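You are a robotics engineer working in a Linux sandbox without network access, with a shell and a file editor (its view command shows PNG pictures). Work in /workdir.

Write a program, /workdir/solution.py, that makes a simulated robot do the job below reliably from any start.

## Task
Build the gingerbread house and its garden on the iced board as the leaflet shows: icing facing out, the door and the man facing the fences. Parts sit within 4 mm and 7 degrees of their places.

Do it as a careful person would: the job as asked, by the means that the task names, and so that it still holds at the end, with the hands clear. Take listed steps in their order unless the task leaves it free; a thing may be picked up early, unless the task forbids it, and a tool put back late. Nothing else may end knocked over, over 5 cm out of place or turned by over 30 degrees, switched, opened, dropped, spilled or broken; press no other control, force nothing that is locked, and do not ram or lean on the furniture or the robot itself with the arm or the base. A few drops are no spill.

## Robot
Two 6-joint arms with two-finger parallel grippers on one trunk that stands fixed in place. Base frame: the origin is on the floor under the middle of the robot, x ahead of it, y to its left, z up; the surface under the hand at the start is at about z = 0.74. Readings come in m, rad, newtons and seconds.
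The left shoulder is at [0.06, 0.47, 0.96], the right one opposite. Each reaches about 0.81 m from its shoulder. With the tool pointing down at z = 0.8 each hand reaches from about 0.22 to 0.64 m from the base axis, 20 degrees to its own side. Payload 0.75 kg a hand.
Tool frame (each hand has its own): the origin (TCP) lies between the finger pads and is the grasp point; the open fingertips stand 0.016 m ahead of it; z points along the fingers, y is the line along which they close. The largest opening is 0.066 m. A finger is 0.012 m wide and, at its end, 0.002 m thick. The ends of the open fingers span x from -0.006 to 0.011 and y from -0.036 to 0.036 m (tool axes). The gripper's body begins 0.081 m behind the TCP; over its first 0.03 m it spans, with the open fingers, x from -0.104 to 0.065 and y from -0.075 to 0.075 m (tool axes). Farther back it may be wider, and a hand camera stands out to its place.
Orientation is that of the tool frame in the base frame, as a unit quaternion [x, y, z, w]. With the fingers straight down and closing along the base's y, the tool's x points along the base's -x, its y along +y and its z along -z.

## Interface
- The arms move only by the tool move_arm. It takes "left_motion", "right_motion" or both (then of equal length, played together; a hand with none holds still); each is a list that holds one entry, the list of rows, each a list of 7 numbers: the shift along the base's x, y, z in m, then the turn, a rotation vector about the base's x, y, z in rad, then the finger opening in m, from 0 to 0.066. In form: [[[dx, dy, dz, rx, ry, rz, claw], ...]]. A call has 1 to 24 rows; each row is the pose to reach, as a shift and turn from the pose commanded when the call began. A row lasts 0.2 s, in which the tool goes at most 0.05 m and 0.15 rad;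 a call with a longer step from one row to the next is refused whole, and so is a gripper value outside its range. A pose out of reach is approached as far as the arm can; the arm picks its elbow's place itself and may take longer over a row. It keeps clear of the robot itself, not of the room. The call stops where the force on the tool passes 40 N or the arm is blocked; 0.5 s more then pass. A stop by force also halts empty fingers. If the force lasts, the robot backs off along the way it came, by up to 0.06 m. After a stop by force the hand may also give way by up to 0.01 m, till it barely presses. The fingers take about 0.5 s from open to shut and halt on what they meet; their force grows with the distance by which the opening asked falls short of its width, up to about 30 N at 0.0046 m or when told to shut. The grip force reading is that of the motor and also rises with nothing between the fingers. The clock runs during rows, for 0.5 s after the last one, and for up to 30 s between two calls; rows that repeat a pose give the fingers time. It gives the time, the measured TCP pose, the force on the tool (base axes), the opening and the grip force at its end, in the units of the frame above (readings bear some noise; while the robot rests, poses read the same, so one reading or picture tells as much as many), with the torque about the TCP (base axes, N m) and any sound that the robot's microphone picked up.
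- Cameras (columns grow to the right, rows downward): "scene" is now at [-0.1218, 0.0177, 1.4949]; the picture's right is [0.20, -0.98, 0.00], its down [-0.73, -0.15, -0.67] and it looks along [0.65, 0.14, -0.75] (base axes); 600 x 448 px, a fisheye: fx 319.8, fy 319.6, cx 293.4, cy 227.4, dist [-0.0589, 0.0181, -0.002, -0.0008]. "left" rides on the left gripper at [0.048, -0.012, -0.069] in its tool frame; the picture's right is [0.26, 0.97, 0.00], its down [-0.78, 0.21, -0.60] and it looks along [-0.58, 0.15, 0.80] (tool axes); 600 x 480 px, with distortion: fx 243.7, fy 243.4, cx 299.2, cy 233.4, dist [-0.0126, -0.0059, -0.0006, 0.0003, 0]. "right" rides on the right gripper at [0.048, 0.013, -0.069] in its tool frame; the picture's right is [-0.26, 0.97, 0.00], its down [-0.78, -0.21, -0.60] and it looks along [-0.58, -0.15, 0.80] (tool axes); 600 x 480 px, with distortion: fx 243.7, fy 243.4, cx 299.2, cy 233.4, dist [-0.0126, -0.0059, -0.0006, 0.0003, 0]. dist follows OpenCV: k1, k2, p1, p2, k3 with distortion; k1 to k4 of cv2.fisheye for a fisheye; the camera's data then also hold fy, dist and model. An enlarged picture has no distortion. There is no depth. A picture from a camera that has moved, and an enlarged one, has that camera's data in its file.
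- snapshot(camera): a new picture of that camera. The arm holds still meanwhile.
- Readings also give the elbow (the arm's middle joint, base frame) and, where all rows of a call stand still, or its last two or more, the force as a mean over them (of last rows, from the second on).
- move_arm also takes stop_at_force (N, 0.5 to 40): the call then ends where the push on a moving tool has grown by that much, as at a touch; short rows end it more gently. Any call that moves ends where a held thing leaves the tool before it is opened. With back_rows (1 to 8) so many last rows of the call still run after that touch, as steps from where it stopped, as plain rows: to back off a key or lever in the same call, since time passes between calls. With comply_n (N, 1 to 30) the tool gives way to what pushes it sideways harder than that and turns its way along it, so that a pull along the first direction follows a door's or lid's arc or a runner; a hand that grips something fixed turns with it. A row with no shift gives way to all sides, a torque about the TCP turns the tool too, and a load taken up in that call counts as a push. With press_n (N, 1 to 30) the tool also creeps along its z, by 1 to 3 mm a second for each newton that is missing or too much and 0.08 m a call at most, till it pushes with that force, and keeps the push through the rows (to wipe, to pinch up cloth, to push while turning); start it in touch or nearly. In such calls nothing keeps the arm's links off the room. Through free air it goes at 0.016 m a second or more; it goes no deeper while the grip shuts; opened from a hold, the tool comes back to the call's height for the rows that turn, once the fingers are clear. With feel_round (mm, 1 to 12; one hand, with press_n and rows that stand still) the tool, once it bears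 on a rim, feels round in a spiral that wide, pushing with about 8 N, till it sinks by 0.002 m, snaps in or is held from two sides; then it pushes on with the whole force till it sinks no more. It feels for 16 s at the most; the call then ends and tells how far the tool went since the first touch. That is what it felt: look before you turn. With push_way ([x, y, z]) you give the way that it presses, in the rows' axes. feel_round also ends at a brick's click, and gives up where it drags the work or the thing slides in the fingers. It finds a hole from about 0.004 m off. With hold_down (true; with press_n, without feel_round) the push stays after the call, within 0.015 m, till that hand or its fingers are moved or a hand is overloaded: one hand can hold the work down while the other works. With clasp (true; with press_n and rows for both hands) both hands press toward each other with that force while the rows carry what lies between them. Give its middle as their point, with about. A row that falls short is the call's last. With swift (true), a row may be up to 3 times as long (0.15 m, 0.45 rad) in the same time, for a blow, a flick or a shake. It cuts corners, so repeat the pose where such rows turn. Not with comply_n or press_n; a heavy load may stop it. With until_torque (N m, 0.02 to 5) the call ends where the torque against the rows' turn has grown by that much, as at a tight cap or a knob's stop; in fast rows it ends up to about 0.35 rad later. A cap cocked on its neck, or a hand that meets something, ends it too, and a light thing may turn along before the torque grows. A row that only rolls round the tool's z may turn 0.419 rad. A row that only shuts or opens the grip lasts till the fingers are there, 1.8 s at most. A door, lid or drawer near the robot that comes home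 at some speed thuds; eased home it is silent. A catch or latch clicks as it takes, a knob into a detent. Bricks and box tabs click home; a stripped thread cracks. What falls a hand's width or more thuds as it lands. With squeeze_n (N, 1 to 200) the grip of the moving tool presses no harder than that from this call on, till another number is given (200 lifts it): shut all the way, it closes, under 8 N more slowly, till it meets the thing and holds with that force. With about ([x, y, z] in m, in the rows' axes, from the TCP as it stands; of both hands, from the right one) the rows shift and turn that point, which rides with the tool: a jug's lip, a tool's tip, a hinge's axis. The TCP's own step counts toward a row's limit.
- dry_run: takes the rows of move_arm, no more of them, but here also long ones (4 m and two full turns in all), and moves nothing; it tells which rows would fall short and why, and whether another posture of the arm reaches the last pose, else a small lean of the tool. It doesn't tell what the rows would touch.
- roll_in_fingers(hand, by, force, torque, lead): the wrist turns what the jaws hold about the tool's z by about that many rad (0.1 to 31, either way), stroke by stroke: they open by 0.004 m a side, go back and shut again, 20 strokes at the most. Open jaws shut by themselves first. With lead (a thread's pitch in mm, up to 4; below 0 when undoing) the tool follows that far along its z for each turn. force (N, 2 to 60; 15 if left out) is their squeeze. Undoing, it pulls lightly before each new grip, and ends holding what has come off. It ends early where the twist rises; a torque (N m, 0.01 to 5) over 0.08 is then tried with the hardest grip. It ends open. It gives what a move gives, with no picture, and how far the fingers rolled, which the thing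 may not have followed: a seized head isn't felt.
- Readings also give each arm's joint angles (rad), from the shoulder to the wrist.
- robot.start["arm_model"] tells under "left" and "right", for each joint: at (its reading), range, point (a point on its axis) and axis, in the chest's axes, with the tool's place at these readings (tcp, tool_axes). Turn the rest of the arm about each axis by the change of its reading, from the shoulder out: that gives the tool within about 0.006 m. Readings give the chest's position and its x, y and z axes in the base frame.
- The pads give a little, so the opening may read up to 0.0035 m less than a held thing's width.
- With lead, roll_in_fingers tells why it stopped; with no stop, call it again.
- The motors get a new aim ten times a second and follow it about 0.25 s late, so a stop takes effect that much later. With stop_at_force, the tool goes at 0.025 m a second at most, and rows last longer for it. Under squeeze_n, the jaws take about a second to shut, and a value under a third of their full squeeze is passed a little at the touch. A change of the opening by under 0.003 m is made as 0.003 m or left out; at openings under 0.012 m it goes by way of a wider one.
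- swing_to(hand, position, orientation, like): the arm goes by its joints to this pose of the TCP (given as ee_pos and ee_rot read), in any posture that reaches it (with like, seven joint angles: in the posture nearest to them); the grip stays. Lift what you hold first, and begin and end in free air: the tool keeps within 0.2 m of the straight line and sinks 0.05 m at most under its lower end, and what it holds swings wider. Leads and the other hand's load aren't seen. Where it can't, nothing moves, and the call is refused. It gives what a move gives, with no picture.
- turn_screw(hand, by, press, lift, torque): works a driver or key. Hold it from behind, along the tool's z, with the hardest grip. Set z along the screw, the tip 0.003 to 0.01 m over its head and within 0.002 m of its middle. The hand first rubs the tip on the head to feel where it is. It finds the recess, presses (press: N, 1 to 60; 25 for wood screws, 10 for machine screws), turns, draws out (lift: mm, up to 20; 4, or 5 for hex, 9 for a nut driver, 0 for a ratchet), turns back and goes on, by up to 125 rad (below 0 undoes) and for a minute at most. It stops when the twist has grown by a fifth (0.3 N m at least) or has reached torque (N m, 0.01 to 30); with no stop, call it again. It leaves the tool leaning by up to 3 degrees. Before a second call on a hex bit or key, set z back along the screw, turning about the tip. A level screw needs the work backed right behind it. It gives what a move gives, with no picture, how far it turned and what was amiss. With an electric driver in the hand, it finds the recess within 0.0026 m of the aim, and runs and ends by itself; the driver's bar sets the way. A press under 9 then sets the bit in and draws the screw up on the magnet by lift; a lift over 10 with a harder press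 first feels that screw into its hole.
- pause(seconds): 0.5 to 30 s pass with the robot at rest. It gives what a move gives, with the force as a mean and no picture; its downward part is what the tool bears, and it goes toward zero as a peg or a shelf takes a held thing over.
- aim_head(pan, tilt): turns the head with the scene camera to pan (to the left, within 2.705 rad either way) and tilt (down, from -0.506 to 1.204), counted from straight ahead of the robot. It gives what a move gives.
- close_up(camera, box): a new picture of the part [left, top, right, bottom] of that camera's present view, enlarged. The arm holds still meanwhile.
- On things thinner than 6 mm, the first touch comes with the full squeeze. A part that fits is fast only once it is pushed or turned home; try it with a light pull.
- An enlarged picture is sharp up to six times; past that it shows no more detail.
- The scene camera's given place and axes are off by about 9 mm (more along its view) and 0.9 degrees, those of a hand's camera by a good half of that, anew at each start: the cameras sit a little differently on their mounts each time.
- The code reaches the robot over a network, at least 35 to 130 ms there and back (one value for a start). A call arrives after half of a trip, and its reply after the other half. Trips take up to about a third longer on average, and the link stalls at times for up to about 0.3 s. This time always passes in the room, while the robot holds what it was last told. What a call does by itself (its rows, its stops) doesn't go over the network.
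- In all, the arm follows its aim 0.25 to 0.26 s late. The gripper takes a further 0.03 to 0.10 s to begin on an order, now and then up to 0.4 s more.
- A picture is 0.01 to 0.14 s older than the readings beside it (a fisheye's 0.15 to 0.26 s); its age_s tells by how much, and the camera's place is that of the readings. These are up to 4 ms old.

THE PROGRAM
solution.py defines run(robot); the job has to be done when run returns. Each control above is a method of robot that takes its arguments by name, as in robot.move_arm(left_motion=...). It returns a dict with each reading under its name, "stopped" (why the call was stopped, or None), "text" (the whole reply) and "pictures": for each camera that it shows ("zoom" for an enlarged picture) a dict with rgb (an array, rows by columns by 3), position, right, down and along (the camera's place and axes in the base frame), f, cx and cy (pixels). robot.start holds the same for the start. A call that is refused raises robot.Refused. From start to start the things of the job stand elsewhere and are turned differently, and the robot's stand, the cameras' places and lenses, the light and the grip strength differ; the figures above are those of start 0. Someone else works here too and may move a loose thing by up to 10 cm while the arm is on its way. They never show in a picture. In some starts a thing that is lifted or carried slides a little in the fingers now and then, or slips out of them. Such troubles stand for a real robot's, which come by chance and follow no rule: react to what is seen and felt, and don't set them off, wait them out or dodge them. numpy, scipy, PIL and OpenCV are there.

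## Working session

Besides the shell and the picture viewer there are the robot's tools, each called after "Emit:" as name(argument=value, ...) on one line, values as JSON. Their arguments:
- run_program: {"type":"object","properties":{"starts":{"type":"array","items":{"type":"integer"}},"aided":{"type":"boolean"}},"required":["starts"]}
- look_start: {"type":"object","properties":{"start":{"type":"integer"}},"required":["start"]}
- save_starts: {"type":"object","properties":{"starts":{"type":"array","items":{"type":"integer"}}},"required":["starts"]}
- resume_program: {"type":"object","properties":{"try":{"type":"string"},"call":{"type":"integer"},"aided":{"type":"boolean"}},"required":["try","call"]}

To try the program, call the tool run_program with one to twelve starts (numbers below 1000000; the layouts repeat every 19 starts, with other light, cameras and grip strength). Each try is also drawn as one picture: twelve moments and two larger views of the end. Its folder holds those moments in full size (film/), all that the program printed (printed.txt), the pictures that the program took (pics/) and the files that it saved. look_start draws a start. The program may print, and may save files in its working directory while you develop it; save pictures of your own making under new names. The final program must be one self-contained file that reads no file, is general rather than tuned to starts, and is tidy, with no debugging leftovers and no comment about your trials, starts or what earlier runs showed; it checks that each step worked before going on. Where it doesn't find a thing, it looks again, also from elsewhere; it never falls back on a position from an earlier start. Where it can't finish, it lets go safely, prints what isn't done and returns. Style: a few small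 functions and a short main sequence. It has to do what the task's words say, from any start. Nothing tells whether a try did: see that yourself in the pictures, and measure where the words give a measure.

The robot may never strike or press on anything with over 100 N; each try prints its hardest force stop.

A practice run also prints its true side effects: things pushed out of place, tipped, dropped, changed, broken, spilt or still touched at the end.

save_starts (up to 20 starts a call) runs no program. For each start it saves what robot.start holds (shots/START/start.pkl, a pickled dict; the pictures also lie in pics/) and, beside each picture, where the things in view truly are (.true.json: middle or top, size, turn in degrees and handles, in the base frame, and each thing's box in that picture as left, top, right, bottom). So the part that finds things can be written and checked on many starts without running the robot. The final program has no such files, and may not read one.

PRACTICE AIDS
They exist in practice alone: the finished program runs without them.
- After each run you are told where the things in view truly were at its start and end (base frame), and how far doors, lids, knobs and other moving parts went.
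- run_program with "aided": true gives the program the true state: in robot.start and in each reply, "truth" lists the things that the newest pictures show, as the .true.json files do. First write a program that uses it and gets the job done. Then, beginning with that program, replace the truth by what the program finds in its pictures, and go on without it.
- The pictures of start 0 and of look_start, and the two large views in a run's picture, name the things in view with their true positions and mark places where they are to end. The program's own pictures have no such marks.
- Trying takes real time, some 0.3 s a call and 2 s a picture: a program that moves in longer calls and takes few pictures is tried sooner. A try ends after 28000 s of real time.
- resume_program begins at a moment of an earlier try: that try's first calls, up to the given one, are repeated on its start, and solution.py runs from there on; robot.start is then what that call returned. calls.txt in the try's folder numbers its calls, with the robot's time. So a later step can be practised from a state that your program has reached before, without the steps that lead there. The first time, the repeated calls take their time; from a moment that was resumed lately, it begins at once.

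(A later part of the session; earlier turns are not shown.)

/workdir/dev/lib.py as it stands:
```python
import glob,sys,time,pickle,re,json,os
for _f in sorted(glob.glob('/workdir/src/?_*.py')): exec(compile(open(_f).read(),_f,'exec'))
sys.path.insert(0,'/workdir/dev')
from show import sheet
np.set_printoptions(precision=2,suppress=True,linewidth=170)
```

```bash
cd /workdir && cat src/g_skills.py; cat dev/wrap.py dev/x4.py dev/keep.py dev/ana.py
```

```text
# ---------------------------------------------------------------- getting to know the table and the arms

def search_by_hand(world, thing, last):
    """Seeks a thing with the hands' cameras: around where it was last, then all over the table."""
    spots = table_spots(world.table, 0.26)
    for spot in [last, *spots[np.argsort(norm(spots - last))]]:
        for arm in sorted(world.arms, key=lambda arm: norm(arm.shoulder[:3, 3] - spot)):
            views = viewpoints(world, arm, spot, 0.3, 0.04) if arm.load is None else ()
            if len(views):
                park(world, world.other(arm))
                arm.claw = WIDE
                travel(world, arm, views[0])
                if seek(world, world.picture(arm.camera, spot[None], 0.25), thing):
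                    return True
                break
    return False


def find(world, thing):
    """Looks for a thing where it was, then all over the table, then from elsewhere."""
    last, support = np.r_[thing.T[:2, 3], TABLE], thing.parent
    park(world, *world.arms)
    if support in (world.board, *world.stands) and not look(world, world.scene, support):
        find(world, support)
    if thing.known and look(world, world.scene, thing):
        return
    if not (seek(world, overview(world), thing, 4) or search_by_hand(world, thing, last)):
        raise Trouble(f'can\'t find the {thing.kind.name}')


def calibrate(world, arm):
    """Finds how an arm's camera is mounted and how its joints read, from its fingers and the board."""
    arm.claw, tried, good, mount = WIDE, [], 0, 0
    while good < 4 or mount < 2:
        views = viewpoints(world, arm, world.board.T[:3, 3], 0.27 if good else 0.35, 0.04 if good else 0.07)
        if len(tried) == 10 or not len(views):
            raise Trouble(f'the {arm.name} camera doesn\'t make out the board')
        novelty = norm(views[:, None] - tried).min(1) if tried else -np.arange(len(views))
        tried.append(views[np.argmax(novelty if good or not tried else novelty > 0.7)])
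        travel(world, arm, tried[-1])
        if mount < 2:
            mount += bool(measure(world, world.picture(arm.camera, apply(arm.hand.T, fingers(WIDE).corners)), arm.hand))
        good += bool(look(world, arm.camera, world.board))
    park(world, arm)


def survey(world):
    """Seeks all things from the head, and once more those that were missed."""
    wide = overview(world)
    for tries in 3, 5:
        for thing in world.leaflet, world.board, *world.stands, *world.loose:
            if not thing.known:
                seek(world, wide, thing, tries)
    return wide


def get_ready(world):
    park(world, *sorted(world.arms, key=lambda arm: -arm.side * arm.T[1, 3]))
    world.robot.aim_head(pan=0.0, tilt=0.87)
    world.scene.put(None, camera_pose(world.robot.snapshot(camera='scene')['pictures']['scene']), spread((8, 8, 12), 0.9))
    survey(world)
    for thing in world.board, world.leaflet, *world.stands[:2]:
        if not thing.known:
            find(world, thing)
    for arm in world.arms:
        calibrate(world, arm)
    overview(world)


# ---------------------------------------------------------------- handling a part

def sighted(world, arm, part, *more, around=()):
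    """Measures a part with a hand's camera, else with the head's, after the other things given."""
    more = [thing for thing in more if thing]
    if not any(look(world, camera, part, *more, around=around) for camera in (arm.camera, world.scene)):
        raise Trouble(f'the {part.kind.name} isn\'t where it should be')


def holds(arm, width):
    return max(0.6, width - 4.5) < arm.gap < width + 3


def take(world, arm, part, G, grip):
    """Grips a part so that the hand lies at G on it. Tells whether it did, or found the part elsewhere than planned."""
    grips = grips_of(part.kind)
    pinch, arm.claw, planned = grips.pinches[grip], grips.gaps[grip], part.T @ G
    travel(world, arm, arm.solve(planned @ BACK))
    if abs(arm.gap - arm.claw) > 3:
        arm.grip(arm.claw)
    for back, within in (-25, 2), (0, 1.2):
        sighted(world, arm, part, part.parent)
        change = step_between(planned, part.T @ G)
        if norm(change[:3]) > 4 * MM or norm(change[3:]) > 5 * DEG:
            arm.glide(planned @ BACK, 12)
            return False
        arm.settle(part.T @ G @ at(z=back), within, 8)
    arm.grip(0)
    if not holds(arm, pinch.width):
        raise Trouble(f'the fingers missed the {part.kind.name}')
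    pivot = G @ pads(pinch)
    part.put(arm.hand, inv(G), spread((1, 0.4, 1), (1.2, 2, 1.2), pivot), spread((3, 0.5, 3), (2.5, 6, 2.5), pivot))
    arm.load, arm.pinch = part, pinch
    return True


def let_go(arm, last):
    """Opens the hand, moves it to its last pose at the part, and draws it back."""
    arm.grip(opening(arm.pinch))
    arm.load = None
    if arm.miss(last) > 5:
        arm.glide(last, 3, True)
    arm.glide(arm.hand.T @ at(z=-20), 6)
    arm.glide(arm.hand.T @ at(z=-40), 14)


def check_load(world, arm, *more, around=()):
    """Measures how a part lies in the hand, with both cameras."""
    seen = [look(world, camera, arm.load, *more, around=around) for camera in (world.scene, arm.camera)]
    if not (any(seen) and holds(arm, arm.pinch.width)):
        raise Trouble(f'the {arm.load.kind.name} doesn\'t lie in the hand as it did')


def pick_up(world, arm, part, G, grip):
    park(world, world.other(arm))
    way = way_out(world, part)
    if take(world, arm, part, G, grip):
        start = arm.hand.T
        for shift in way[1:]:
            arm.glide(pose(shift) @ start, 6, True)
        check_load(world, arm)


def hand_over(world, giver, part, q, G, grip):
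    travel(world, giver, q)
    check_load(world, giver)
    if take(world, world.other(giver), part, G, grip):
        let_go(giver, giver.hand.T)
        park(world, giver)
        check_load(world, world.other(giver))


def put_down(world, arm, part, place, S):
    """Brings a part along a place's way into it, and lets go."""
    def hand(shift):
        return seat_of(world, place._replace(local=at(*shift) @ place.local))[0] @ S @ inv(part.local)

    end, entry, *_, hover = place.way
    park(world, world.other(arm))
    travel(world, arm, arm.solve(hand(hover)))
    around, frame = [apply(seat_of(world, place)[0], part.kind.core.corners)], [world.board, *bearers(world, place)]
    check_load(world, arm, *frame, around=around)
    if not np.isfinite(held_costs(world, arm, [place]).min()):
        return
    for shift in place.way[-2:0:-1]:
        arm.settle(hand(shift), 2, 6)
        sighted(world, arm, part, *frame, around=around)
        arm.settle(hand(shift), 0.9)
    way = world.board.T[:3, :3] @ (end - entry)
    for shift, most in (0.35 * entry + 0.65 * end, 2.5), (end, 5):
        if arm.push(hand(shift), way) > most:
            for shift in place.way[1:]:
                arm.glide(hand(shift), 5, True)
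            raise Trouble(f'the {part.kind.name} doesn\'t go in')
    last = hand((0, 0, 0))
    lay(part, world.board, inv(world.board.T) @ seat_of(world, place._replace(lean=HERE))[0] @ S, 0.7)
    let_go(arm, last)
    sighted(world, arm, part, world.board)


# ---------------------------------------------------------------- choosing what to do next

def misfit(world, part, place):
    """How far a part is from a place, where 1 is the most that will do."""
    if not part.known or part.kind is not place.kind or world.holder(part):
        return np.inf
    offsets = inv(world.board.T @ place.local @ part.kind.turns) @ part.T
    shift = norm(apply(offsets, [part.kind.core.centre])[:, 0] - part.kind.core.centre)
    cosine = offsets[:, 2, 2] if part.kind.round else (np.trace(offsets, axis1=1, axis2=2) - 2) / 2
    return np.maximum(shift / (3.3 * MM), np.arccos(cosine.clip(-1, 1)) / (6 * DEG)).min()


def way_out(world, part):
    """The shifts by which a part is lifted from where it lies."""
    near = [place for place in itertools.chain(*STEPS) if misfit(world, part, place) < 3]
    return seat_of(world, near[0])[1] if near else straight(Z, 14) * MM


def held_costs(world, arm, places):
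    """What it costs to put the load down as it is held, at each of these places (rows) in each of its turns."""
    grip = inv(arm.load.local)[None], [opening(arm.pinch)]
    return np.array([grip_costs(world, arm.load, *seat_of(world, place), arm, *grip)[:, 0] + place.cost for place in places])


def plan_pick(world, part, value):
    grips = grips_of(part.kind)
    costs = np.array([grip_costs(world, part, part.T, way_out(world, part), arm, grips.poses, grips.gaps) for arm in world.arms])
    total = costs + value[:, None]
    if np.isfinite(total.min()):
        arm, turned, grip = np.unravel_index(total.argmin(), total.shape)
        return pick_up, world.arms[arm], part, part.kind.turns[turned] @ grips.poses[grip], grip


def plan_put(world, arm, places, limit):
    costs = held_costs(world, arm, places)
    where, turned = np.unravel_index(costs.argmin(), costs.shape)
    return (put_down, arm, arm.load, places[where], arm.load.kind.turns[turned]) if costs.min() < limit else None


def plan_carry(world, arm, places, value):
    part, grips, limit = arm.load, grips_of(arm.load.kind), held_costs(world, arm, places).min()
    handed = value[world.arms.index(world.other(arm))] + swap_costs(part.kind.turns @ inv(part.local), grips.poses).min(0)
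    for grip in np.argsort(handed)[:25]:
        if handed[grip] < limit and (found := meeting(world, part, arm, grip)):
            return hand_over, arm, part, *found, grip
    return plan_put(world, arm, places, np.inf)


def plan(world, part, place):
    """The next step (a function and its arguments) that brings a part nearer to its place."""
    arm, goals, stops = world.holder(part), list(leanings(place)), []
    if arm and (step := plan_put(world, arm, goals, 2 * HAND_OVER)):
        return step
    for more in free_places(world, part):
        value, stops = costs_to_go(world, part, goals, stops + more)
        if step := plan_carry(world, arm, goals + stops, value) if arm else plan_pick(world, part, value):
            return step
    raise Trouble(f'no grip gets the {part.kind.name} to its place')


def recover(world, part):
    """After a step that went wrong: draws empty hands back, and finds the part again unless a hand has it."""
    for arm in world.arms:
        if arm.load and not holds(arm, arm.pinch.width):
            arm.load.known, arm.load = False, None
        if arm.load is None and np.abs(arm.q - arm.home).max() > 0.1:
            arm.grip(max(arm.claw, min(WIDE, arm.gap + 12), 20))
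            park(world, arm)
    if not world.holder(part):
        find(world, part)


def fill(world, place):
    """Brings a part that isn't in a place of its own to this one."""
    def spare(part):
        return part.kind is place.kind and all(misfit(world, part, other) > 1 for other in itertools.chain(*STEPS))

    if any(misfit(world, part, place) <= 1 for part in world.things):
        return
    part = min(filter(spare, world.things), key=lambda part: norm(part.T[:3, 3] - seat_of(world, place)[0][:3, 3]))
    trouble = None if part.known else Trouble()
    for _ in range(16):
        try:
            if trouble:
                trouble = recover(world, part)
            if misfit(world, part, place) <= 1:
                return
            step, *arguments = plan(world, part, place)
            step(world, *arguments)
        except (Trouble, world.robot.Refused) as error:
            print(error)
            trouble = error
    raise Trouble(f'the {part.kind.name} doesn\'t get to its place')


def open_places(world):
    return [place for place in itertools.chain(*STEPS) if all(misfit(world, part, place) > 1 for part in world.things)]


def inspect(world):
    """Checks from the head that all parts on the board are still as they were put."""
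    park(world, *world.arms)
    look(world, world.scene, world.board)
    for part in world.carried_by(world.board):
        if look(world, world.scene, part) is False:
            find(world, part)


def clear_hands(world):
    """Lays down what a hand still holds, and draws both back."""
    for arm in world.arms:
        if arm.load and (step := plan_put(world, arm, list(itertools.chain(*free_places(world, arm.load))), np.inf)):
            put_down(world, *step[1:])
    park(world, *world.arms)


def run(robot):
    world = World(robot)
    for job in build, clear_hands:
        try:
            job(world)
        except (Trouble, robot.Refused) as error:
            print('Stopped:', error)
    missing = [place.kind.name for place in open_places(world)]
    print('Not done: ' + ', '.join(missing) if missing else 'All parts are in their places.')


def build(world):
    get_ready(world)
    for done in range(1, len(STEPS) + 1):
        for _ in range(3):
            for place in itertools.chain(*STEPS[:done]):
                fill(world, place)
            inspect(world)
            if not any(place is other for place in itertools.chain(*STEPS[:done]) for other in open_places(world)):
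                break
        else:
            raise Trouble('parts don\'t stay in their places')
_G=dict(calls=[],meas=[],cks={},notes=[],n=0,truth=None,t=0)
def _say(*a): print('[%d]'%_G['n'],*a); _G['notes'].append((_G['n'],' '.join(map(str,a))))
class _Robot:
    def __init__(s,r): s.r=r; s.start=r.start; s.Refused=r.Refused
    def __getattr__(s,name):
        def call(**kw):
            _G['n']+=1
            try: o=getattr(s.r,name)(**kw)
            except s.Refused as e: _G['calls'].append((_G['n'],name,kw,dict(refused=str(e)))); raise
            _G['truth']=o.get('truth',_G['truth']); _G['t']=o.get('time',_G['t'])
            _G['calls'].append((_G['n'],name,kw,{k:({c:{a:b for a,b in p.items() if a!='rgb'} for c,p in v.items()} if k=='pictures' else v) for k,v in o.items()}))
            return o
        return call
def _name(t): return t.kind.name if t.kind else 'fingers'
_picture=World.picture
def _pic(w,*a,**k):
    v=_picture(w,*a,**k); v.n=_G['n']; return v
World.picture=_pic
_measure=measure
def measure(w,view,thing,*a,**k):
    before=_dumps((w,view.__class__,{x:y for x,y in view.__dict__.items() if x not in('blurred','solids')},thing,a,k)) if _G.get('full',1) else None
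    _G['fits']=[]; t0=time.process_time(); T0=thing.T.copy()
    r=_measure(w,view,thing,*a,**k)
    _G['meas'].append(dict(n=view.n,name=_name(thing),cam=view.camera.name,r=r,fits=list(_G['fits']),before=before,T0=T0,T=thing.T.copy(),camT=view.camera.T.copy(),
        board=w.board.T.copy(),truth=_G['truth'],cpu=time.process_time()-t0,held=bool(w.holder(thing))))
    return r
_fit=fit
def fit(*a,**k):
    m=_fit(*a,**k); _G.setdefault('fits',[]).append((m.share,m.count,m.twist)); return m
def _ck(w,tag): _G['cks'][_G['n']]=(tag,_dumps(w))
_plan=plan
def plan(w,part,place):
    _ck(w,'plan '+part.kind.name); step=_plan(w,part,place)
    if _G.get('verbose',1): _G['notes'].append((_G['n'],'%s %s %s'%(step[0].__name__,step[1].name,part.kind.name)))
    return step
_get_ready=get_ready
def get_ready(w):
    _G['w']=w
    if not _G.get('resumed'): _get_ready(w); _ck(w,'ready')
_World=World
_run=run
def _main(robot): _run(robot)
def _resume(run_dir,n):
    _G.update(resumed=pickle.load(open(f'/workdir/runs/{run_dir}/log.pkl','rb'))['cks'][n][1],n=n) if isinstance(run_dir,str) else _G.update(resumed=base64.b64decode(run_dir),n=n)
def World(robot):
    return _loads(_G['resumed'],robot) if _G.get('resumed') else _World(robot)
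_print=print
def print(*a):
    _print(*((('[%d]'%_G['n'],) if not str(a[0]).startswith('[') else ())+a))
    if not str(a[0]).startswith('['): _G['notes'].append((_G['n'],'!! '+' '.join(map(str,a))))
def run(robot):
    t0=time.time(); np.set_printoptions(precision=2,suppress=True,linewidth=200)
    _G['start']={k:v for k,v in robot.start.items() if k!='pictures'}
    try: _main(_Robot(robot))
    except BaseException: _print(traceback.format_exc()[-1500:])
    w=_G.pop('w',None)
    if w: _ck(w,'end')
    _print('calls %d sim %.0f s real %.0f s cpu %.0f s'%(_G['n'],_G['t'],time.time()-t0,time.process_time()))
    pickle.dump(_G,open('log.pkl','wb'))
class _Skip(BaseException): pass
_recover=recover
def recover(w,part):
    _G['tr']=_G.get('tr',0)+1
    if _G['tr']>_G.get('maxtr',3): raise _Skip()
    return _recover(w,part)
def _main(robot):
    w=World(robot); get_ready(w); P=list(itertools.chain(*STEPS))
    key=min(_JOBS,key=lambda k:norm(np.array(k)-w.board.T[:2,3])); fails=0
    for i in _JOBS[key]:
        _G['tr']=0
        try: fill(w,P[i]); _say('DONE',i,P[i].kind.name,'%.2f'%min(misfit(w,p,P[i]) for p in w.things),'t=%.0f'%_G['t'])
        except (_Skip,Trouble) as e:
            _say('SKIP',i,P[i].kind.name,e); fails+=1
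            if i<7 or fails>1: return
            clear_hands(w)
    inspect(w); _say('misfits',[round(min(misfit(w,p,P[i]) for p in w.things),2) for i in _JOBS[key]])
import pickle, time, traceback, io, zlib, base64
_KINDS={k.name:k for k in (BOARD,LEAFLET,DOOR,WINDOW,SIDE,TREE,MAN,FENCE,ROOF,CANDY,RED_LOLLY,YELLOW_LOLLY,*STANDS)}
_REG={**{('K',n):k for n,k in _KINDS.items()},**{('L',n):k.look for n,k in _KINDS.items()},**{('C',n):k.core for n,k in _KINDS.items()},
      ('S','G'):GROUND,('S','T'):TRUNK,('S','F'):FOREARM,('S','U'):UPPER_ARM}
_IDS={id(v):k for k,v in _REG.items()}
_CLS={c.__name__:c for c in (World,Frame,Arm,Belief,Solid,View,Pinch,Place,Match)}
class _P(pickle.Pickler):
    def persistent_id(s,o):
        if type(o).__name__=='_Robot': return ('R',)
        if isinstance(o,type) and _CLS.get(o.__name__) is o: return ('T',o.__name__)
        if isinstance(o,np.ndarray) and o.ndim==3 and o.shape[2]==3 and o.size>100000: return ('I',o.shape)
        return _IDS.get(id(o))
    def reducer_override(s,o):
        if _CLS.get(type(o).__name__) is type(o):
            if isinstance(o,tuple): return tuple.__new__,(type(o),tuple(o))
            return object.__new__,(type(o),),o.__dict__
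        return NotImplemented
def _dumps(o):
    b=io.BytesIO(); _P(b).dump(o); return zlib.compress(b.getvalue(),1)
def _loads(b,robot=None):
    class U(pickle.Unpickler):
        def persistent_load(s,k):
            return robot if k[0]=='R' else _CLS[k[1]] if k[0]=='T' else np.zeros(k[1],np.uint8) if k[0]=='I' else _REG[k]
    return U(io.BytesIO(zlib.decompress(b))).load()
exec(open('/workdir/dev/lib.py').read()); exec(open('/workdir/dev/keep.py').read())
def rundir(r):
    if os.path.isdir('/workdir/runs/'+r): return '/workdir/runs/'+r
    a,b=r.split(':'); return '/workdir/runs/%03d_start%s'%(int(a),b)
def load(r):
    G=pickle.load(open(rundir(r)+'/log.pkl','rb')); G['dir']=rundir(r); return G
def image(G,n):
    if 'files' not in G:
        fs=sorted((f for f in glob.glob(G['dir']+'/pics/*.png') if not os.path.basename(f).startswith('000')),key=lambda f:int(os.path.basename(f).split('_')[0]))
        ns=[c[0] for c in G['calls'] if c[3].get('pictures')]
        if len(ns)!=len(fs): print('picture count',len(ns),len(fs))
        G['files']=dict(zip(ns[::-1],fs[::-1]))
    return cv2.imread(G['files'][n])[...,::-1]
def restore(G,m):
    w,cls,d,thing,a,k=_loads(m['before']); v=object.__new__(View); v.__dict__.update(d); v.blurred={}
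    v.image=image(G,m['n']).astype(np.float32); w.stage(v); return w,v,thing,a,k
def overlay(v,things,im=None,reach=3):
    im=np.ascontiguousarray(v.image.astype(np.uint8)) if im is None else im
    for t in things:
        o=Outline(v,t,t.T,700)
        if len(o.points)==0: continue
        off,wt=o.edges(reach); ok=((np.abs(off)<1.3)&(wt>0.15)).any(1)
        for p,k in zip(o.pixels,ok): cv2.circle(im,(int(p[0]*16),int(p[1]*16)),14,(0,255,0) if k else (255,0,255),-1,cv2.LINE_AA,4)
    return im
def line(i,m):
    c=_KINDS[m['name']].core.centre if m['name'] in _KINDS else np.zeros(3)
    d=apply(inv(m['T0'])@m['T'],c)-c
    return '%d:n%d %s %s%s %s %s'%(i,m['n'],m['cam'][0],m['name'][:9],'*' if m['held'] else '',{True:'+',False:'NO',None:'none'}[m['r']],
        ' '.join('%.2f/%d'%f[:2] for f in m['fits']))+(' d%.1f,%.1f'%(norm(d)/MM,norm(twist_of(inv(m['T0'])@m['T'])[3:])/DEG) if m['r'] else '')
if __name__=='__main__':
    G=load(sys.argv[1]); cmd=sys.argv[2]
    if cmd=='ls':
        lo,hi=(int(sys.argv[3]),int(sys.argv[4])) if len(sys.argv)>3 else (0,1e9)
        items=[(m['n'],0,line(i,m)) for i,m in enumerate(G['meas'])]+[(n,1,'\n#%d %s\n'%(n,t)) for n,t in G['notes']]
        print(re.sub(r'( \| )?\n( \| )?\n?','\n',' | '.join(t for n,_,t in sorted(items,key=lambda x:x[:2]) if lo<=n<=hi)))
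    if cmd=='see':
        ims=[];lab=[]
        for i in sys.argv[5:]:
            m=G['meas'][int(i.rstrip('br'))]; w,v,t,a,k=restore(G,m)
            if i[-1] not in 'br':
                r=measure(w,v,t,*a,**k); w.stage(v)
            ims.append(overlay(v,[t]) if i[-1]!='r' else v.image.astype(np.uint8)); lab.append(line(int(i.rstrip('br')),m))
        sheet(ims,'/workdir/pics/m.png',int(sys.argv[3]),float(sys.argv[4]),lab)
class Replay:
    class Refused(Exception): pass
    class End(BaseException): pass
    def __init__(s,G,n=0):
        s.G=G; s.i=next((i for i,c in enumerate(G['calls']) if c[0]>n),0); s.n=n
        s.start=dict(G['start'],pictures={c:dict({k:np.array(v) if isinstance(v,list) else v for k,v in json.load(open(G['dir']+f'/pics/000_{c}.json')).items()},rgb=cv2.imread(G['dir']+f'/pics/000_{c}.png')[...,::-1]) for c in('scene','left','right') if os.path.exists(G['dir']+f'/pics/000_{c}.png')})
    def __getattr__(s,name):
        def call(**kw):
            if s.i>=len(s.G['calls']) or s.G['calls'][s.i][1]!=name: raise Replay.End(name)
            s.n,_,s.kw,o=s.G['calls'][s.i]; s.i+=1
            if 'refused' in o: raise s.Refused(o['refused'])
            o=dict(o); o['pictures']={c:dict(p,rgb=image(s.G,s.n)) for c,p in o['pictures'].items()}; return o
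        return call
TRUE={'door gable':'gingerbread door gable','window gable':'gingerbread window gable','side wall':'gingerbread side wall','roof':'gingerbread roof','man':'gingerbread man','tree':'biscuit tree','fence':'wafer fence'}
def truth_of(m,T):
    if m['name'] not in _KINDS: return None
    k=_KINDS[m['name']]; c=apply(T,k.core.centre); ts=[t for t in m['truth'] or () if t['name']==TRUE.get(m['name'],m['name'])]
    return min(ts,key=lambda t:norm(t['centre']-c)) if ts else None
def board_error(G):
    ms=[m for m in G['meas'] if m['name']=='iced board' and m['r'] and truth_of(m,m['T'])]
    return lambda n:(lambda m:m['T'][:3,3]-np.r_[truth_of(m,m['T'])['centre'][:2],TABLE])(min(ms,key=lambda m:abs(m['n']-n)))
if __name__=='__main__' and cmd=='tr':
    be=board_error(G); lo,hi=int(sys.argv[3]),int(sys.argv[4])
    for i,m in enumerate(G['meas']):
        if lo<=m['n']<=hi and (sys.argv[5] in m['name']) and (t:=truth_of(m,m['T'])):
            c=_KINDS[m['name']].core.centre; f=lambda T:'%s y%.0f t%.0f'%(((apply(T,c)-t['centre']-be(m['n']))/MM).round(1),np.degrees(np.arctan2(T[1,0],T[0,0])),np.degrees(np.arccos(T[2,2])))
            print(line(i,m),'| before',f(m['T0']),'| after',f(m['T']),'| true',t['yaw'],t['tilt'])
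```

```bash
cd /workdir && cat dev/t5.py dev/t10.py; ls runs; timeout 100 python dev/ana.py 10:13 ls | grep '#'
```

```text
__name__='x'
exec(open('/workdir/dev/t10.py').read().split("if sys.argv[0]")[0])
G=load(sys.argv[1]); w,out=track(G); lo,hi=int(sys.argv[3]),int(sys.argv[4]); last=None; a=w.arms[sys.argv[2]=='right']
for d in out[sys.argv[2]]:
    if lo<=d['n']<=hi and last and d['path'] is not None:
        free,play=a.rest(d['q']); e=step_between(a.chain(last['q'])[-1],a.chain(d['q'])[-1])
        print(d['n'],len(d['path']),'q',np.degrees(d['q']).round(0),'dq',np.degrees(d['q']-last['q']).round(1),'lag/play',((d['qc']-free)/play).round(1),'dx',(e[:3]/MM).round(1),'F',d['F'],d['stopped'] or '')
    last=d
__name__='x'
exec(open('/workdir/dev/ana.py').read())
def track(G):
    class R: pass
    r=Replay(G,0); w=World(r); out={a.name:[] for a in w.arms}
    cmd={a.name:pose(G['start'][a.name+'_ee_pos'],Rotation.from_quat(G['start'][a.name+'_ee_rot']).as_matrix()) for a in w.arms}
    for n,name,kw,o in G['calls']:
        if 'refused' in o: continue
        for a in w.arms:
            rows=kw.get(a.name+'_motion'); path=None
            if rows:
                C=cmd[a.name]; Ts=np.array([pose(C[:3,3]+np.array(r[:3]),rot(r[3:6])@C[:3,:3]) for r in rows[0]])
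                cmd[a.name]=Ts[-1]; path=a.angles(Ts)
            if a.name+'_ee_pos' not in o: continue
            a.note(o)
            out[a.name].append(dict(n=n,name=name,path=path,qc=a.angles(cmd[a.name]),q=a.q.copy(),t=o['time'],droop=a.q-a.rest(a.q)[0],j=np.delete(o[a.name+'_joint angles'],2),F=np.array(o[a.name+'_wrist_force']),stopped=o['stopped']))
    return w,out
if sys.argv[0].endswith('t10.py'):
    G=load(sys.argv[1]); w,out=track(G); lo,hi=int(sys.argv[3]),int(sys.argv[4]); last=None
    for d in out[sys.argv[2]]:
        if lo<=d['n']<=hi and last:
            print(d['n'],d['name'][:5],'%.1f'%(d['t']-last['t']),len(d['path']) if d['path'] is not None else 0,'dc',np.degrees(d['qc']-last['qc']).round(2),'dq',np.degrees(d['q']-last['q']).round(2),'e',np.degrees(d['q']-d['droop']-d['qc']).round(2))
        last=d
002_start1
003_start0
004_start19
004_start20
004_start21
004_start22
004_start23
004_start24
004_start25
004_start26
004_start27
004_start28
004_start29
004_start30
005_start18
006_start12
006_start13
006_start4
006_start8
007_start0
007_start13
007_start8
007_start9
008_start12
008_start13
008_start8
009_start12
010_start12
010_start13
010_start15
010_start4
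#49 pick_up left window gable
#64 put_down left window gable
#72 !! something holds the left hand back
#72 put_down left window gable
#83 !! something holds the left hand back
#83 put_down left window gable
#100 pick_up right window gable
#115 put_down right window gable
#131 DONE 0 window gable 0.08 t=226
#131 pick_up left door gable
#145 put_down left door gable
#158 DONE 1 door gable 0.13 t=266
#158 pick_up left side wall
#174 put_down left side wall
#180 !! something holds the left hand back
#180 put_down left side wall
#199 DONE 2 side wall 0.42 t=324
#199 pick_up left side wall
#213 hand_over left side wall
#221 hand_over left side wall
#242 put_down right side wall
#257 !! something holds the right hand back
#257 put_down right side wall
#264 !! something holds the right hand back
#264 put_down right side wall
#277 !! something holds the right hand back
#277 put_down right side wall
#284 !! something holds the right hand back
#284 SKIP 3 side wall 
```

```bash
cd /workdir && cat dev/mock.py; cat lay.txt | head -50
```

```text
exec(open('/workdir/dev/lib.py').read())
def layouts():
    L={}
    for line in open('/workdir/lay.txt'):
        if line.startswith('START'): cur=L.setdefault(int(line.split()[1]),[]); continue
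        m=re.match(r'\s+([a-z ]+?)\s+(\[.*?\]) (\[.*?\]) (\S+) (\S+) ',line)
        cur.append((m[1],np.array(eval(m[2])),float(m[4]),float(m[5])))
    return L
LAY=layouts()
class R:
    class Refused(Exception): pass
def mock_world(k):
    r=R(); r.start=pickle.load(open(f'/workdir/shots/{k}/start.pkl','rb'))
    w=World(r); w.scene.put(None,at(-120,0,1490),0)
    for s in w.stands: s.known=False
    roofs=[t for t in w.loose if t.kind is ROOF]
    for name,c,yaw,tilt in LAY[k]:
        flat=pose([*c[:2],TABLE])@at(yaw=yaw)
        if name=='iced board':
            w.board.put(None,flat,0); w.leaflet.put(None,flat@at(0,220),0)
            w.table=Solid([(box(c[0]/MM-200,c[0]/MM+520,c[1]/MM-650,c[1]/MM+650,715,740),CLOTH)])
        if name=='wall stand': w.stands[0].put(None,flat,0)
        if name=='gingerbread door gable' and not w.stands[0].known: w.stands[0].put(None,flat@at(0,-35),0)
        if name=='gingerbread man' and not w.stands[1].known: w.stands[1].put(None,flat,0)
        if name=='trimmings stand': w.stands[1].put(None,flat,0)
        if name=='candy stick': w.stands[2].put(None,flat,0)
        if name=='gingerbread roof': roofs.pop().put(None,flat,0)
        if 'lollipop' in name:
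            t=next(t for t in w.loose if t.kind.name==name)
            t.put(None,pose(c)@at(yaw=yaw)@turn(0,tilt*DEG)@pose(-t.kind.core.centre),0)
    for a in w.arms: a.q=a.home.copy(); a.correct(0)
    return w
ROWS=[0]
def _drive(self,path,wait,touching=False):
    ROWS[0]+=len(path)+wait+2.5
    self.q=np.array(path[-1]); self.correct(0)
def _grip(self,gap):
    ROWS[0]+=7; self.claw=gap; self.gap=gap if gap else self._w
Arm.drive=_drive; Arm.grip=_grip
LOOKS=[0]
def look(*a,**k): LOOKS[0]+=1; return True
def find(w,t):
    if not t.known: raise SystemExit
_take=take
def take(w,arm,part,G,grip):
    arm._w=grips_of(part.kind).pinches[grip].width; arm.gap=grips_of(part.kind).gaps[grip]
    return _take(w,arm,part,G,grip)
_plan=plan
def describe(step):
    f,arm,part=step[:3]; s=f'{f.__name__[:4]}:{arm.name[0]}'
    if f.__name__ in('pick_up','hand_over'):
        p=grips_of(part.kind).pinches[step[-1]]; G=step[-2]; s+=f'({p.point[0]:.0f},{p.point[2]:.0f},w{p.width:.0f})'
    else: s+=('%.0f'%(np.arccos(step[3].lean[2,2])/DEG) if any(step[3].local is p.local for p in itertools.chain(*STEPS)) else 'YARD' if step[3].local is YARD.local else 'TABLE')+f'(z{(w.board.T@step[3].local@step[4]@inv(part.local))[2,2]:.1f})'
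    return s
def plan(w,part,place):
    t=time.time(); step=_plan(w,part,place); print(describe(step)+(f'[{time.time()-t:.0f}s]' if time.time()-t>3 else ''),end=' ',flush=True); return step
_route=route
def route(w,arm,goal):
    t=time.time()
    try: r=_route(w,arm,goal)
    except Trouble:
        obs=w.obstacles(arm.load,arms=[w.other(arm)]); print('ROUTEFAIL',arm.q,goal,room_of(arm,np.array([arm.q,goal]),arm.gap if arm.load else max(arm.gap,arm.claw),obs,0.03,arm.load)/MM,w.other(arm).q); raise SystemExit
    if time.time()-t>1.5 or len(r)>3: print('{route %d %.0fs}'%(len(r),time.time()-t),end=' ')
    return r
if __name__=='__main__':
  for k in map(int,sys.argv[1:]):
    w=mock_world(k); t0=time.time(); ROWS[0]=LOOKS[0]=0
    print('== layout',k,'unknown:',[t.kind.name for t in w.things if not t.known])
    for place in itertools.chain(*STEPS):
        if not any(t.known and t.kind is place.kind and all(misfit(w,t,o)>1 for o in itertools.chain(*STEPS)) for t in w.things): continue
        print(place.kind.name[:6].upper(),end=' ')
        try: fill(w,place)
        except Trouble as e: print('FAILED',e); break
    print('  time %.0f s, sim %.0f s, looks %d'%(time.time()-t0,ROWS[0]*0.2,LOOKS[0]))
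START 0 [0.204, 0.843] [0.2715, 0.1003, 1.069] [0.4188, -0.2503, 1.0059] [-0.1218  0.0177  1.4949] 319.8 [-0.0001, -0.0002, 0.9603] [0.06, 0.47, 0.0]
   biscuit tree               [0.613, -0.426, 0.793] [0.05, 0.008, 0.084] -98.0 0 [0.751, 0.835] {}
   biscuit tree               [0.625, -0.343, 0.793] [0.05, 0.008, 0.084] -98.0 0 [0.751, 0.835] {}
   candy stick                [0.57, -0.519, 0.758] [0.013, 0.013, 0.126] -94.0 90 [0.752, 0.765] {}
   gingerbread door gable     [0.552, 0.199, 0.812] [0.11, 0.01, 0.121] -85.0 0 [0.751, 0.872] {}
   gingerbread man            [0.535, -0.372, 0.786] [0.046, 0.008, 0.069] -98.0 0 [0.751, 0.82] {}
   gingerbread roof           [0.405, 0.412, 0.754] [0.095, 0.132, 0.028] -114.0 0 [0.74, 0.768] {}
   gingerbread roof           [0.749, 0.36, 0.754] [0.095, 0.132, 0.028] 51.0 0 [0.74, 0.768] {}
   gingerbread side wall      [0.413, 0.187, 0.783] [0.082, 0.008, 0.063] -85.0 0 [0.751, 0.814] {}
   gingerbread side wall      [0.483, 0.193, 0.783] [0.082, 0.008, 0.063] -85.0 0 [0.751, 0.814] {}
   gingerbread window gable   [0.623, 0.206, 0.812] [0.11, 0.008, 0.121] -85.0 0 [0.751, 0.872] {}
   iced board                 [0.498, -0.078, 0.756] [0.3, 0.224, 0.032] -90.0 0 [0.74, 0.771] {}
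   red lollipop               [0.799, -0.422, 0.748] [0.024, 0.024, 0.075] 64.0 81 [0.728, 0.769] {}
   trimmings stand            [0.535, -0.372, 0.754] [0.176, 0.22, 0.028] -98.0 0 [0.74, 0.767] {}
   wafer fence                [0.445, -0.402, 0.772] [0.056, 0.008, 0.042] -98.0 0 [0.751, 0.793] {}
   wafer fence                [0.457, -0.319, 0.772] [0.056, 0.008, 0.042] -98.0 0 [0.751, 0.793] {}
   yellow lollipop            [0.498, -0.486, 0.748] [0.024, 0.024, 0.075] 122.0 81 [0.725, 0.771] {}
START 1 [-0.438, 1.018] [0.337, 0.1046, 1.0] [0.3242, -0.1395, 1.055] [-0.1389 -0.0319  1.4807] 319.8 [0.0001, 0.0001, 0.9603] [0.06, 0.47, 0.0]
   biscuit tree               [0.548, -0.275, 0.793] [0.05, 0.008, 0.084] -87.0 0 [0.751, 0.835] {}
   biscuit tree               [0.553, -0.359, 0.793] [0.05, 0.008, 0.084] -87.0 0 [0.751, 0.835] {}
   candy stick                [0.339, -0.486, 0.758] [0.013, 0.013, 0.126] -57.0 90 [0.752, 0.765] {}
   gingerbread door gable     [0.51, 0.219, 0.812] [0.11, 0.01, 0.121] -94.0 0 [0.751, 0.872] {}
   gingerbread man            [0.466, -0.322, 0.786] [0.046, 0.008, 0.069] -87.0 0 [0.751, 0.82] {}
   gingerbread roof           [0.382, 0.356, 0.754] [0.095, 0.132, 0.028] -90.0 0 [0.74, 0.768] {}
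   gingerbread roof           [0.675, 0.341, 0.754] [0.095, 0.132, 0.028] 69.0 0 [0.74, 0.768] {}
   gingerbread side wall      [0.371, 0.23, 0.783] [0.082, 0.008, 0.063] -94.0 0 [0.751, 0.814] {}
   gingerbread side wall      [0.441, 0.225, 0.783] [0.082, 0.008, 0.063] -94.0 0 [0.751, 0.814] {}
   gingerbread window gable   [0.581, 0.214, 0.812] [0.11, 0.008, 0.121] -94.0 0 [0.751, 0.872] {}
   iced board                 [0.462, -0.042, 0.756] [0.3, 0.224, 0.032] -90.0 0 [0.74, 0.771] {}
   red lollipop               [0.606, -0.315, 0.748] [0.024, 0.024, 0.075] 12.0 81 [0.726, 0.771] {}
   wafer fence                [0.379, -0.284, 0.772] [0.056, 0.008, 0.042] -87.0 0 [0.751, 0.793] {}
   wafer fence                [0.383, -0.368, 0.772] [0.056, 0.008, 0.042] -87.0 0 [0.751, 0.793] {}
   wall stand                 [0.476, 0.222, 0.751] [0.132, 0.25, 0.023] -94.0 0 [0.74, 0.762] {}
   yellow lollipop            [0.57, -0.458, 0.748] [0.024, 0.024, 0.075] 170.0 81 [0.725, 0.771] {}
START 2 [-0.384, 1.201] [0.3518, 0.001, 0.9518] [0.4095, -0.3946, 0.9983] [-0.1509 -0.0227  1.4683] 319.8 [0.0001, 0.0, 0.9601] [0.06, 0.47, 0.0]
   biscuit tree               [0.517, -0.462, 0.793] [0.05, 0.008, 0.084] -90.0 0 [0.751, 0.835] {}
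   biscuit tree               [0.517, -0.378, 0.793] [0.05, 0.008, 0.084] -90.0 0 [0.751, 0.835] {}
   candy stick                [0.366, -0.591, 0.758] [0.013, 0.013, 0.126] -91.0 90 [0.752, 0.765] {}
   gingerbread door gable     [0.486, 0.11, 0.812] [0.11, 0.01, 0.121] -92.0 0 [0.751, 0.872] {}
   gingerbread man            [0.432, -0.42, 0.786] [0.046, 0.008, 0.069] -90.0 0 [0.751, 0.82] {}
   gingerbread roof           [0.352, 0.342, 0.754] [0.095, 0.132, 0.028] -90.0 0 [0.74, 0.768] {}
   gingerbread roof           [0.715, 0.247, 0.754] [0.095, 0.132, 0.028] 126.0 0 [0.74, 0.768] {}
   gingerbread side wall      [0.347, 0.114, 0.783] [0.082, 0.008, 0.063] -92.0 0 [0.751, 0.814] {}
   gingerbread side wall      [0.417, 0.112, 0.783] [0.082, 0.008, 0.063] -92.0 0 [0.751, 0.814] {}
   gingerbread window gable   [0.557, 0.108, 0.812] [0.11, 0.008, 0.121] -92.0 0 [0.751, 0.872] {}
   iced board                 [0.427, -0.148, 0.756] [0.3, 0.224, 0.032] -90.0 0 [0.74, 0.771] {}
   red lollipop               [0.313, -0.67, 0.748] [0.024, 0.024, 0.075] 20.0 81 [0.727, 0.769] {}
   wafer fence                [0.347, -0.462, 0.772] [0.056, 0.008, 0.042] -90.0 0 [0.751, 0.793] {}
   wafer fence                [0.347, -0.378, 0.772] [0.056, 0.008, 0.042] -90.0 0 [0.751, 0.793] {}
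   wall stand                 [0.452, 0.111, 0.751] [0.132, 0.25, 0.023] -92.0 0 [0.74, 0.762] {}
```

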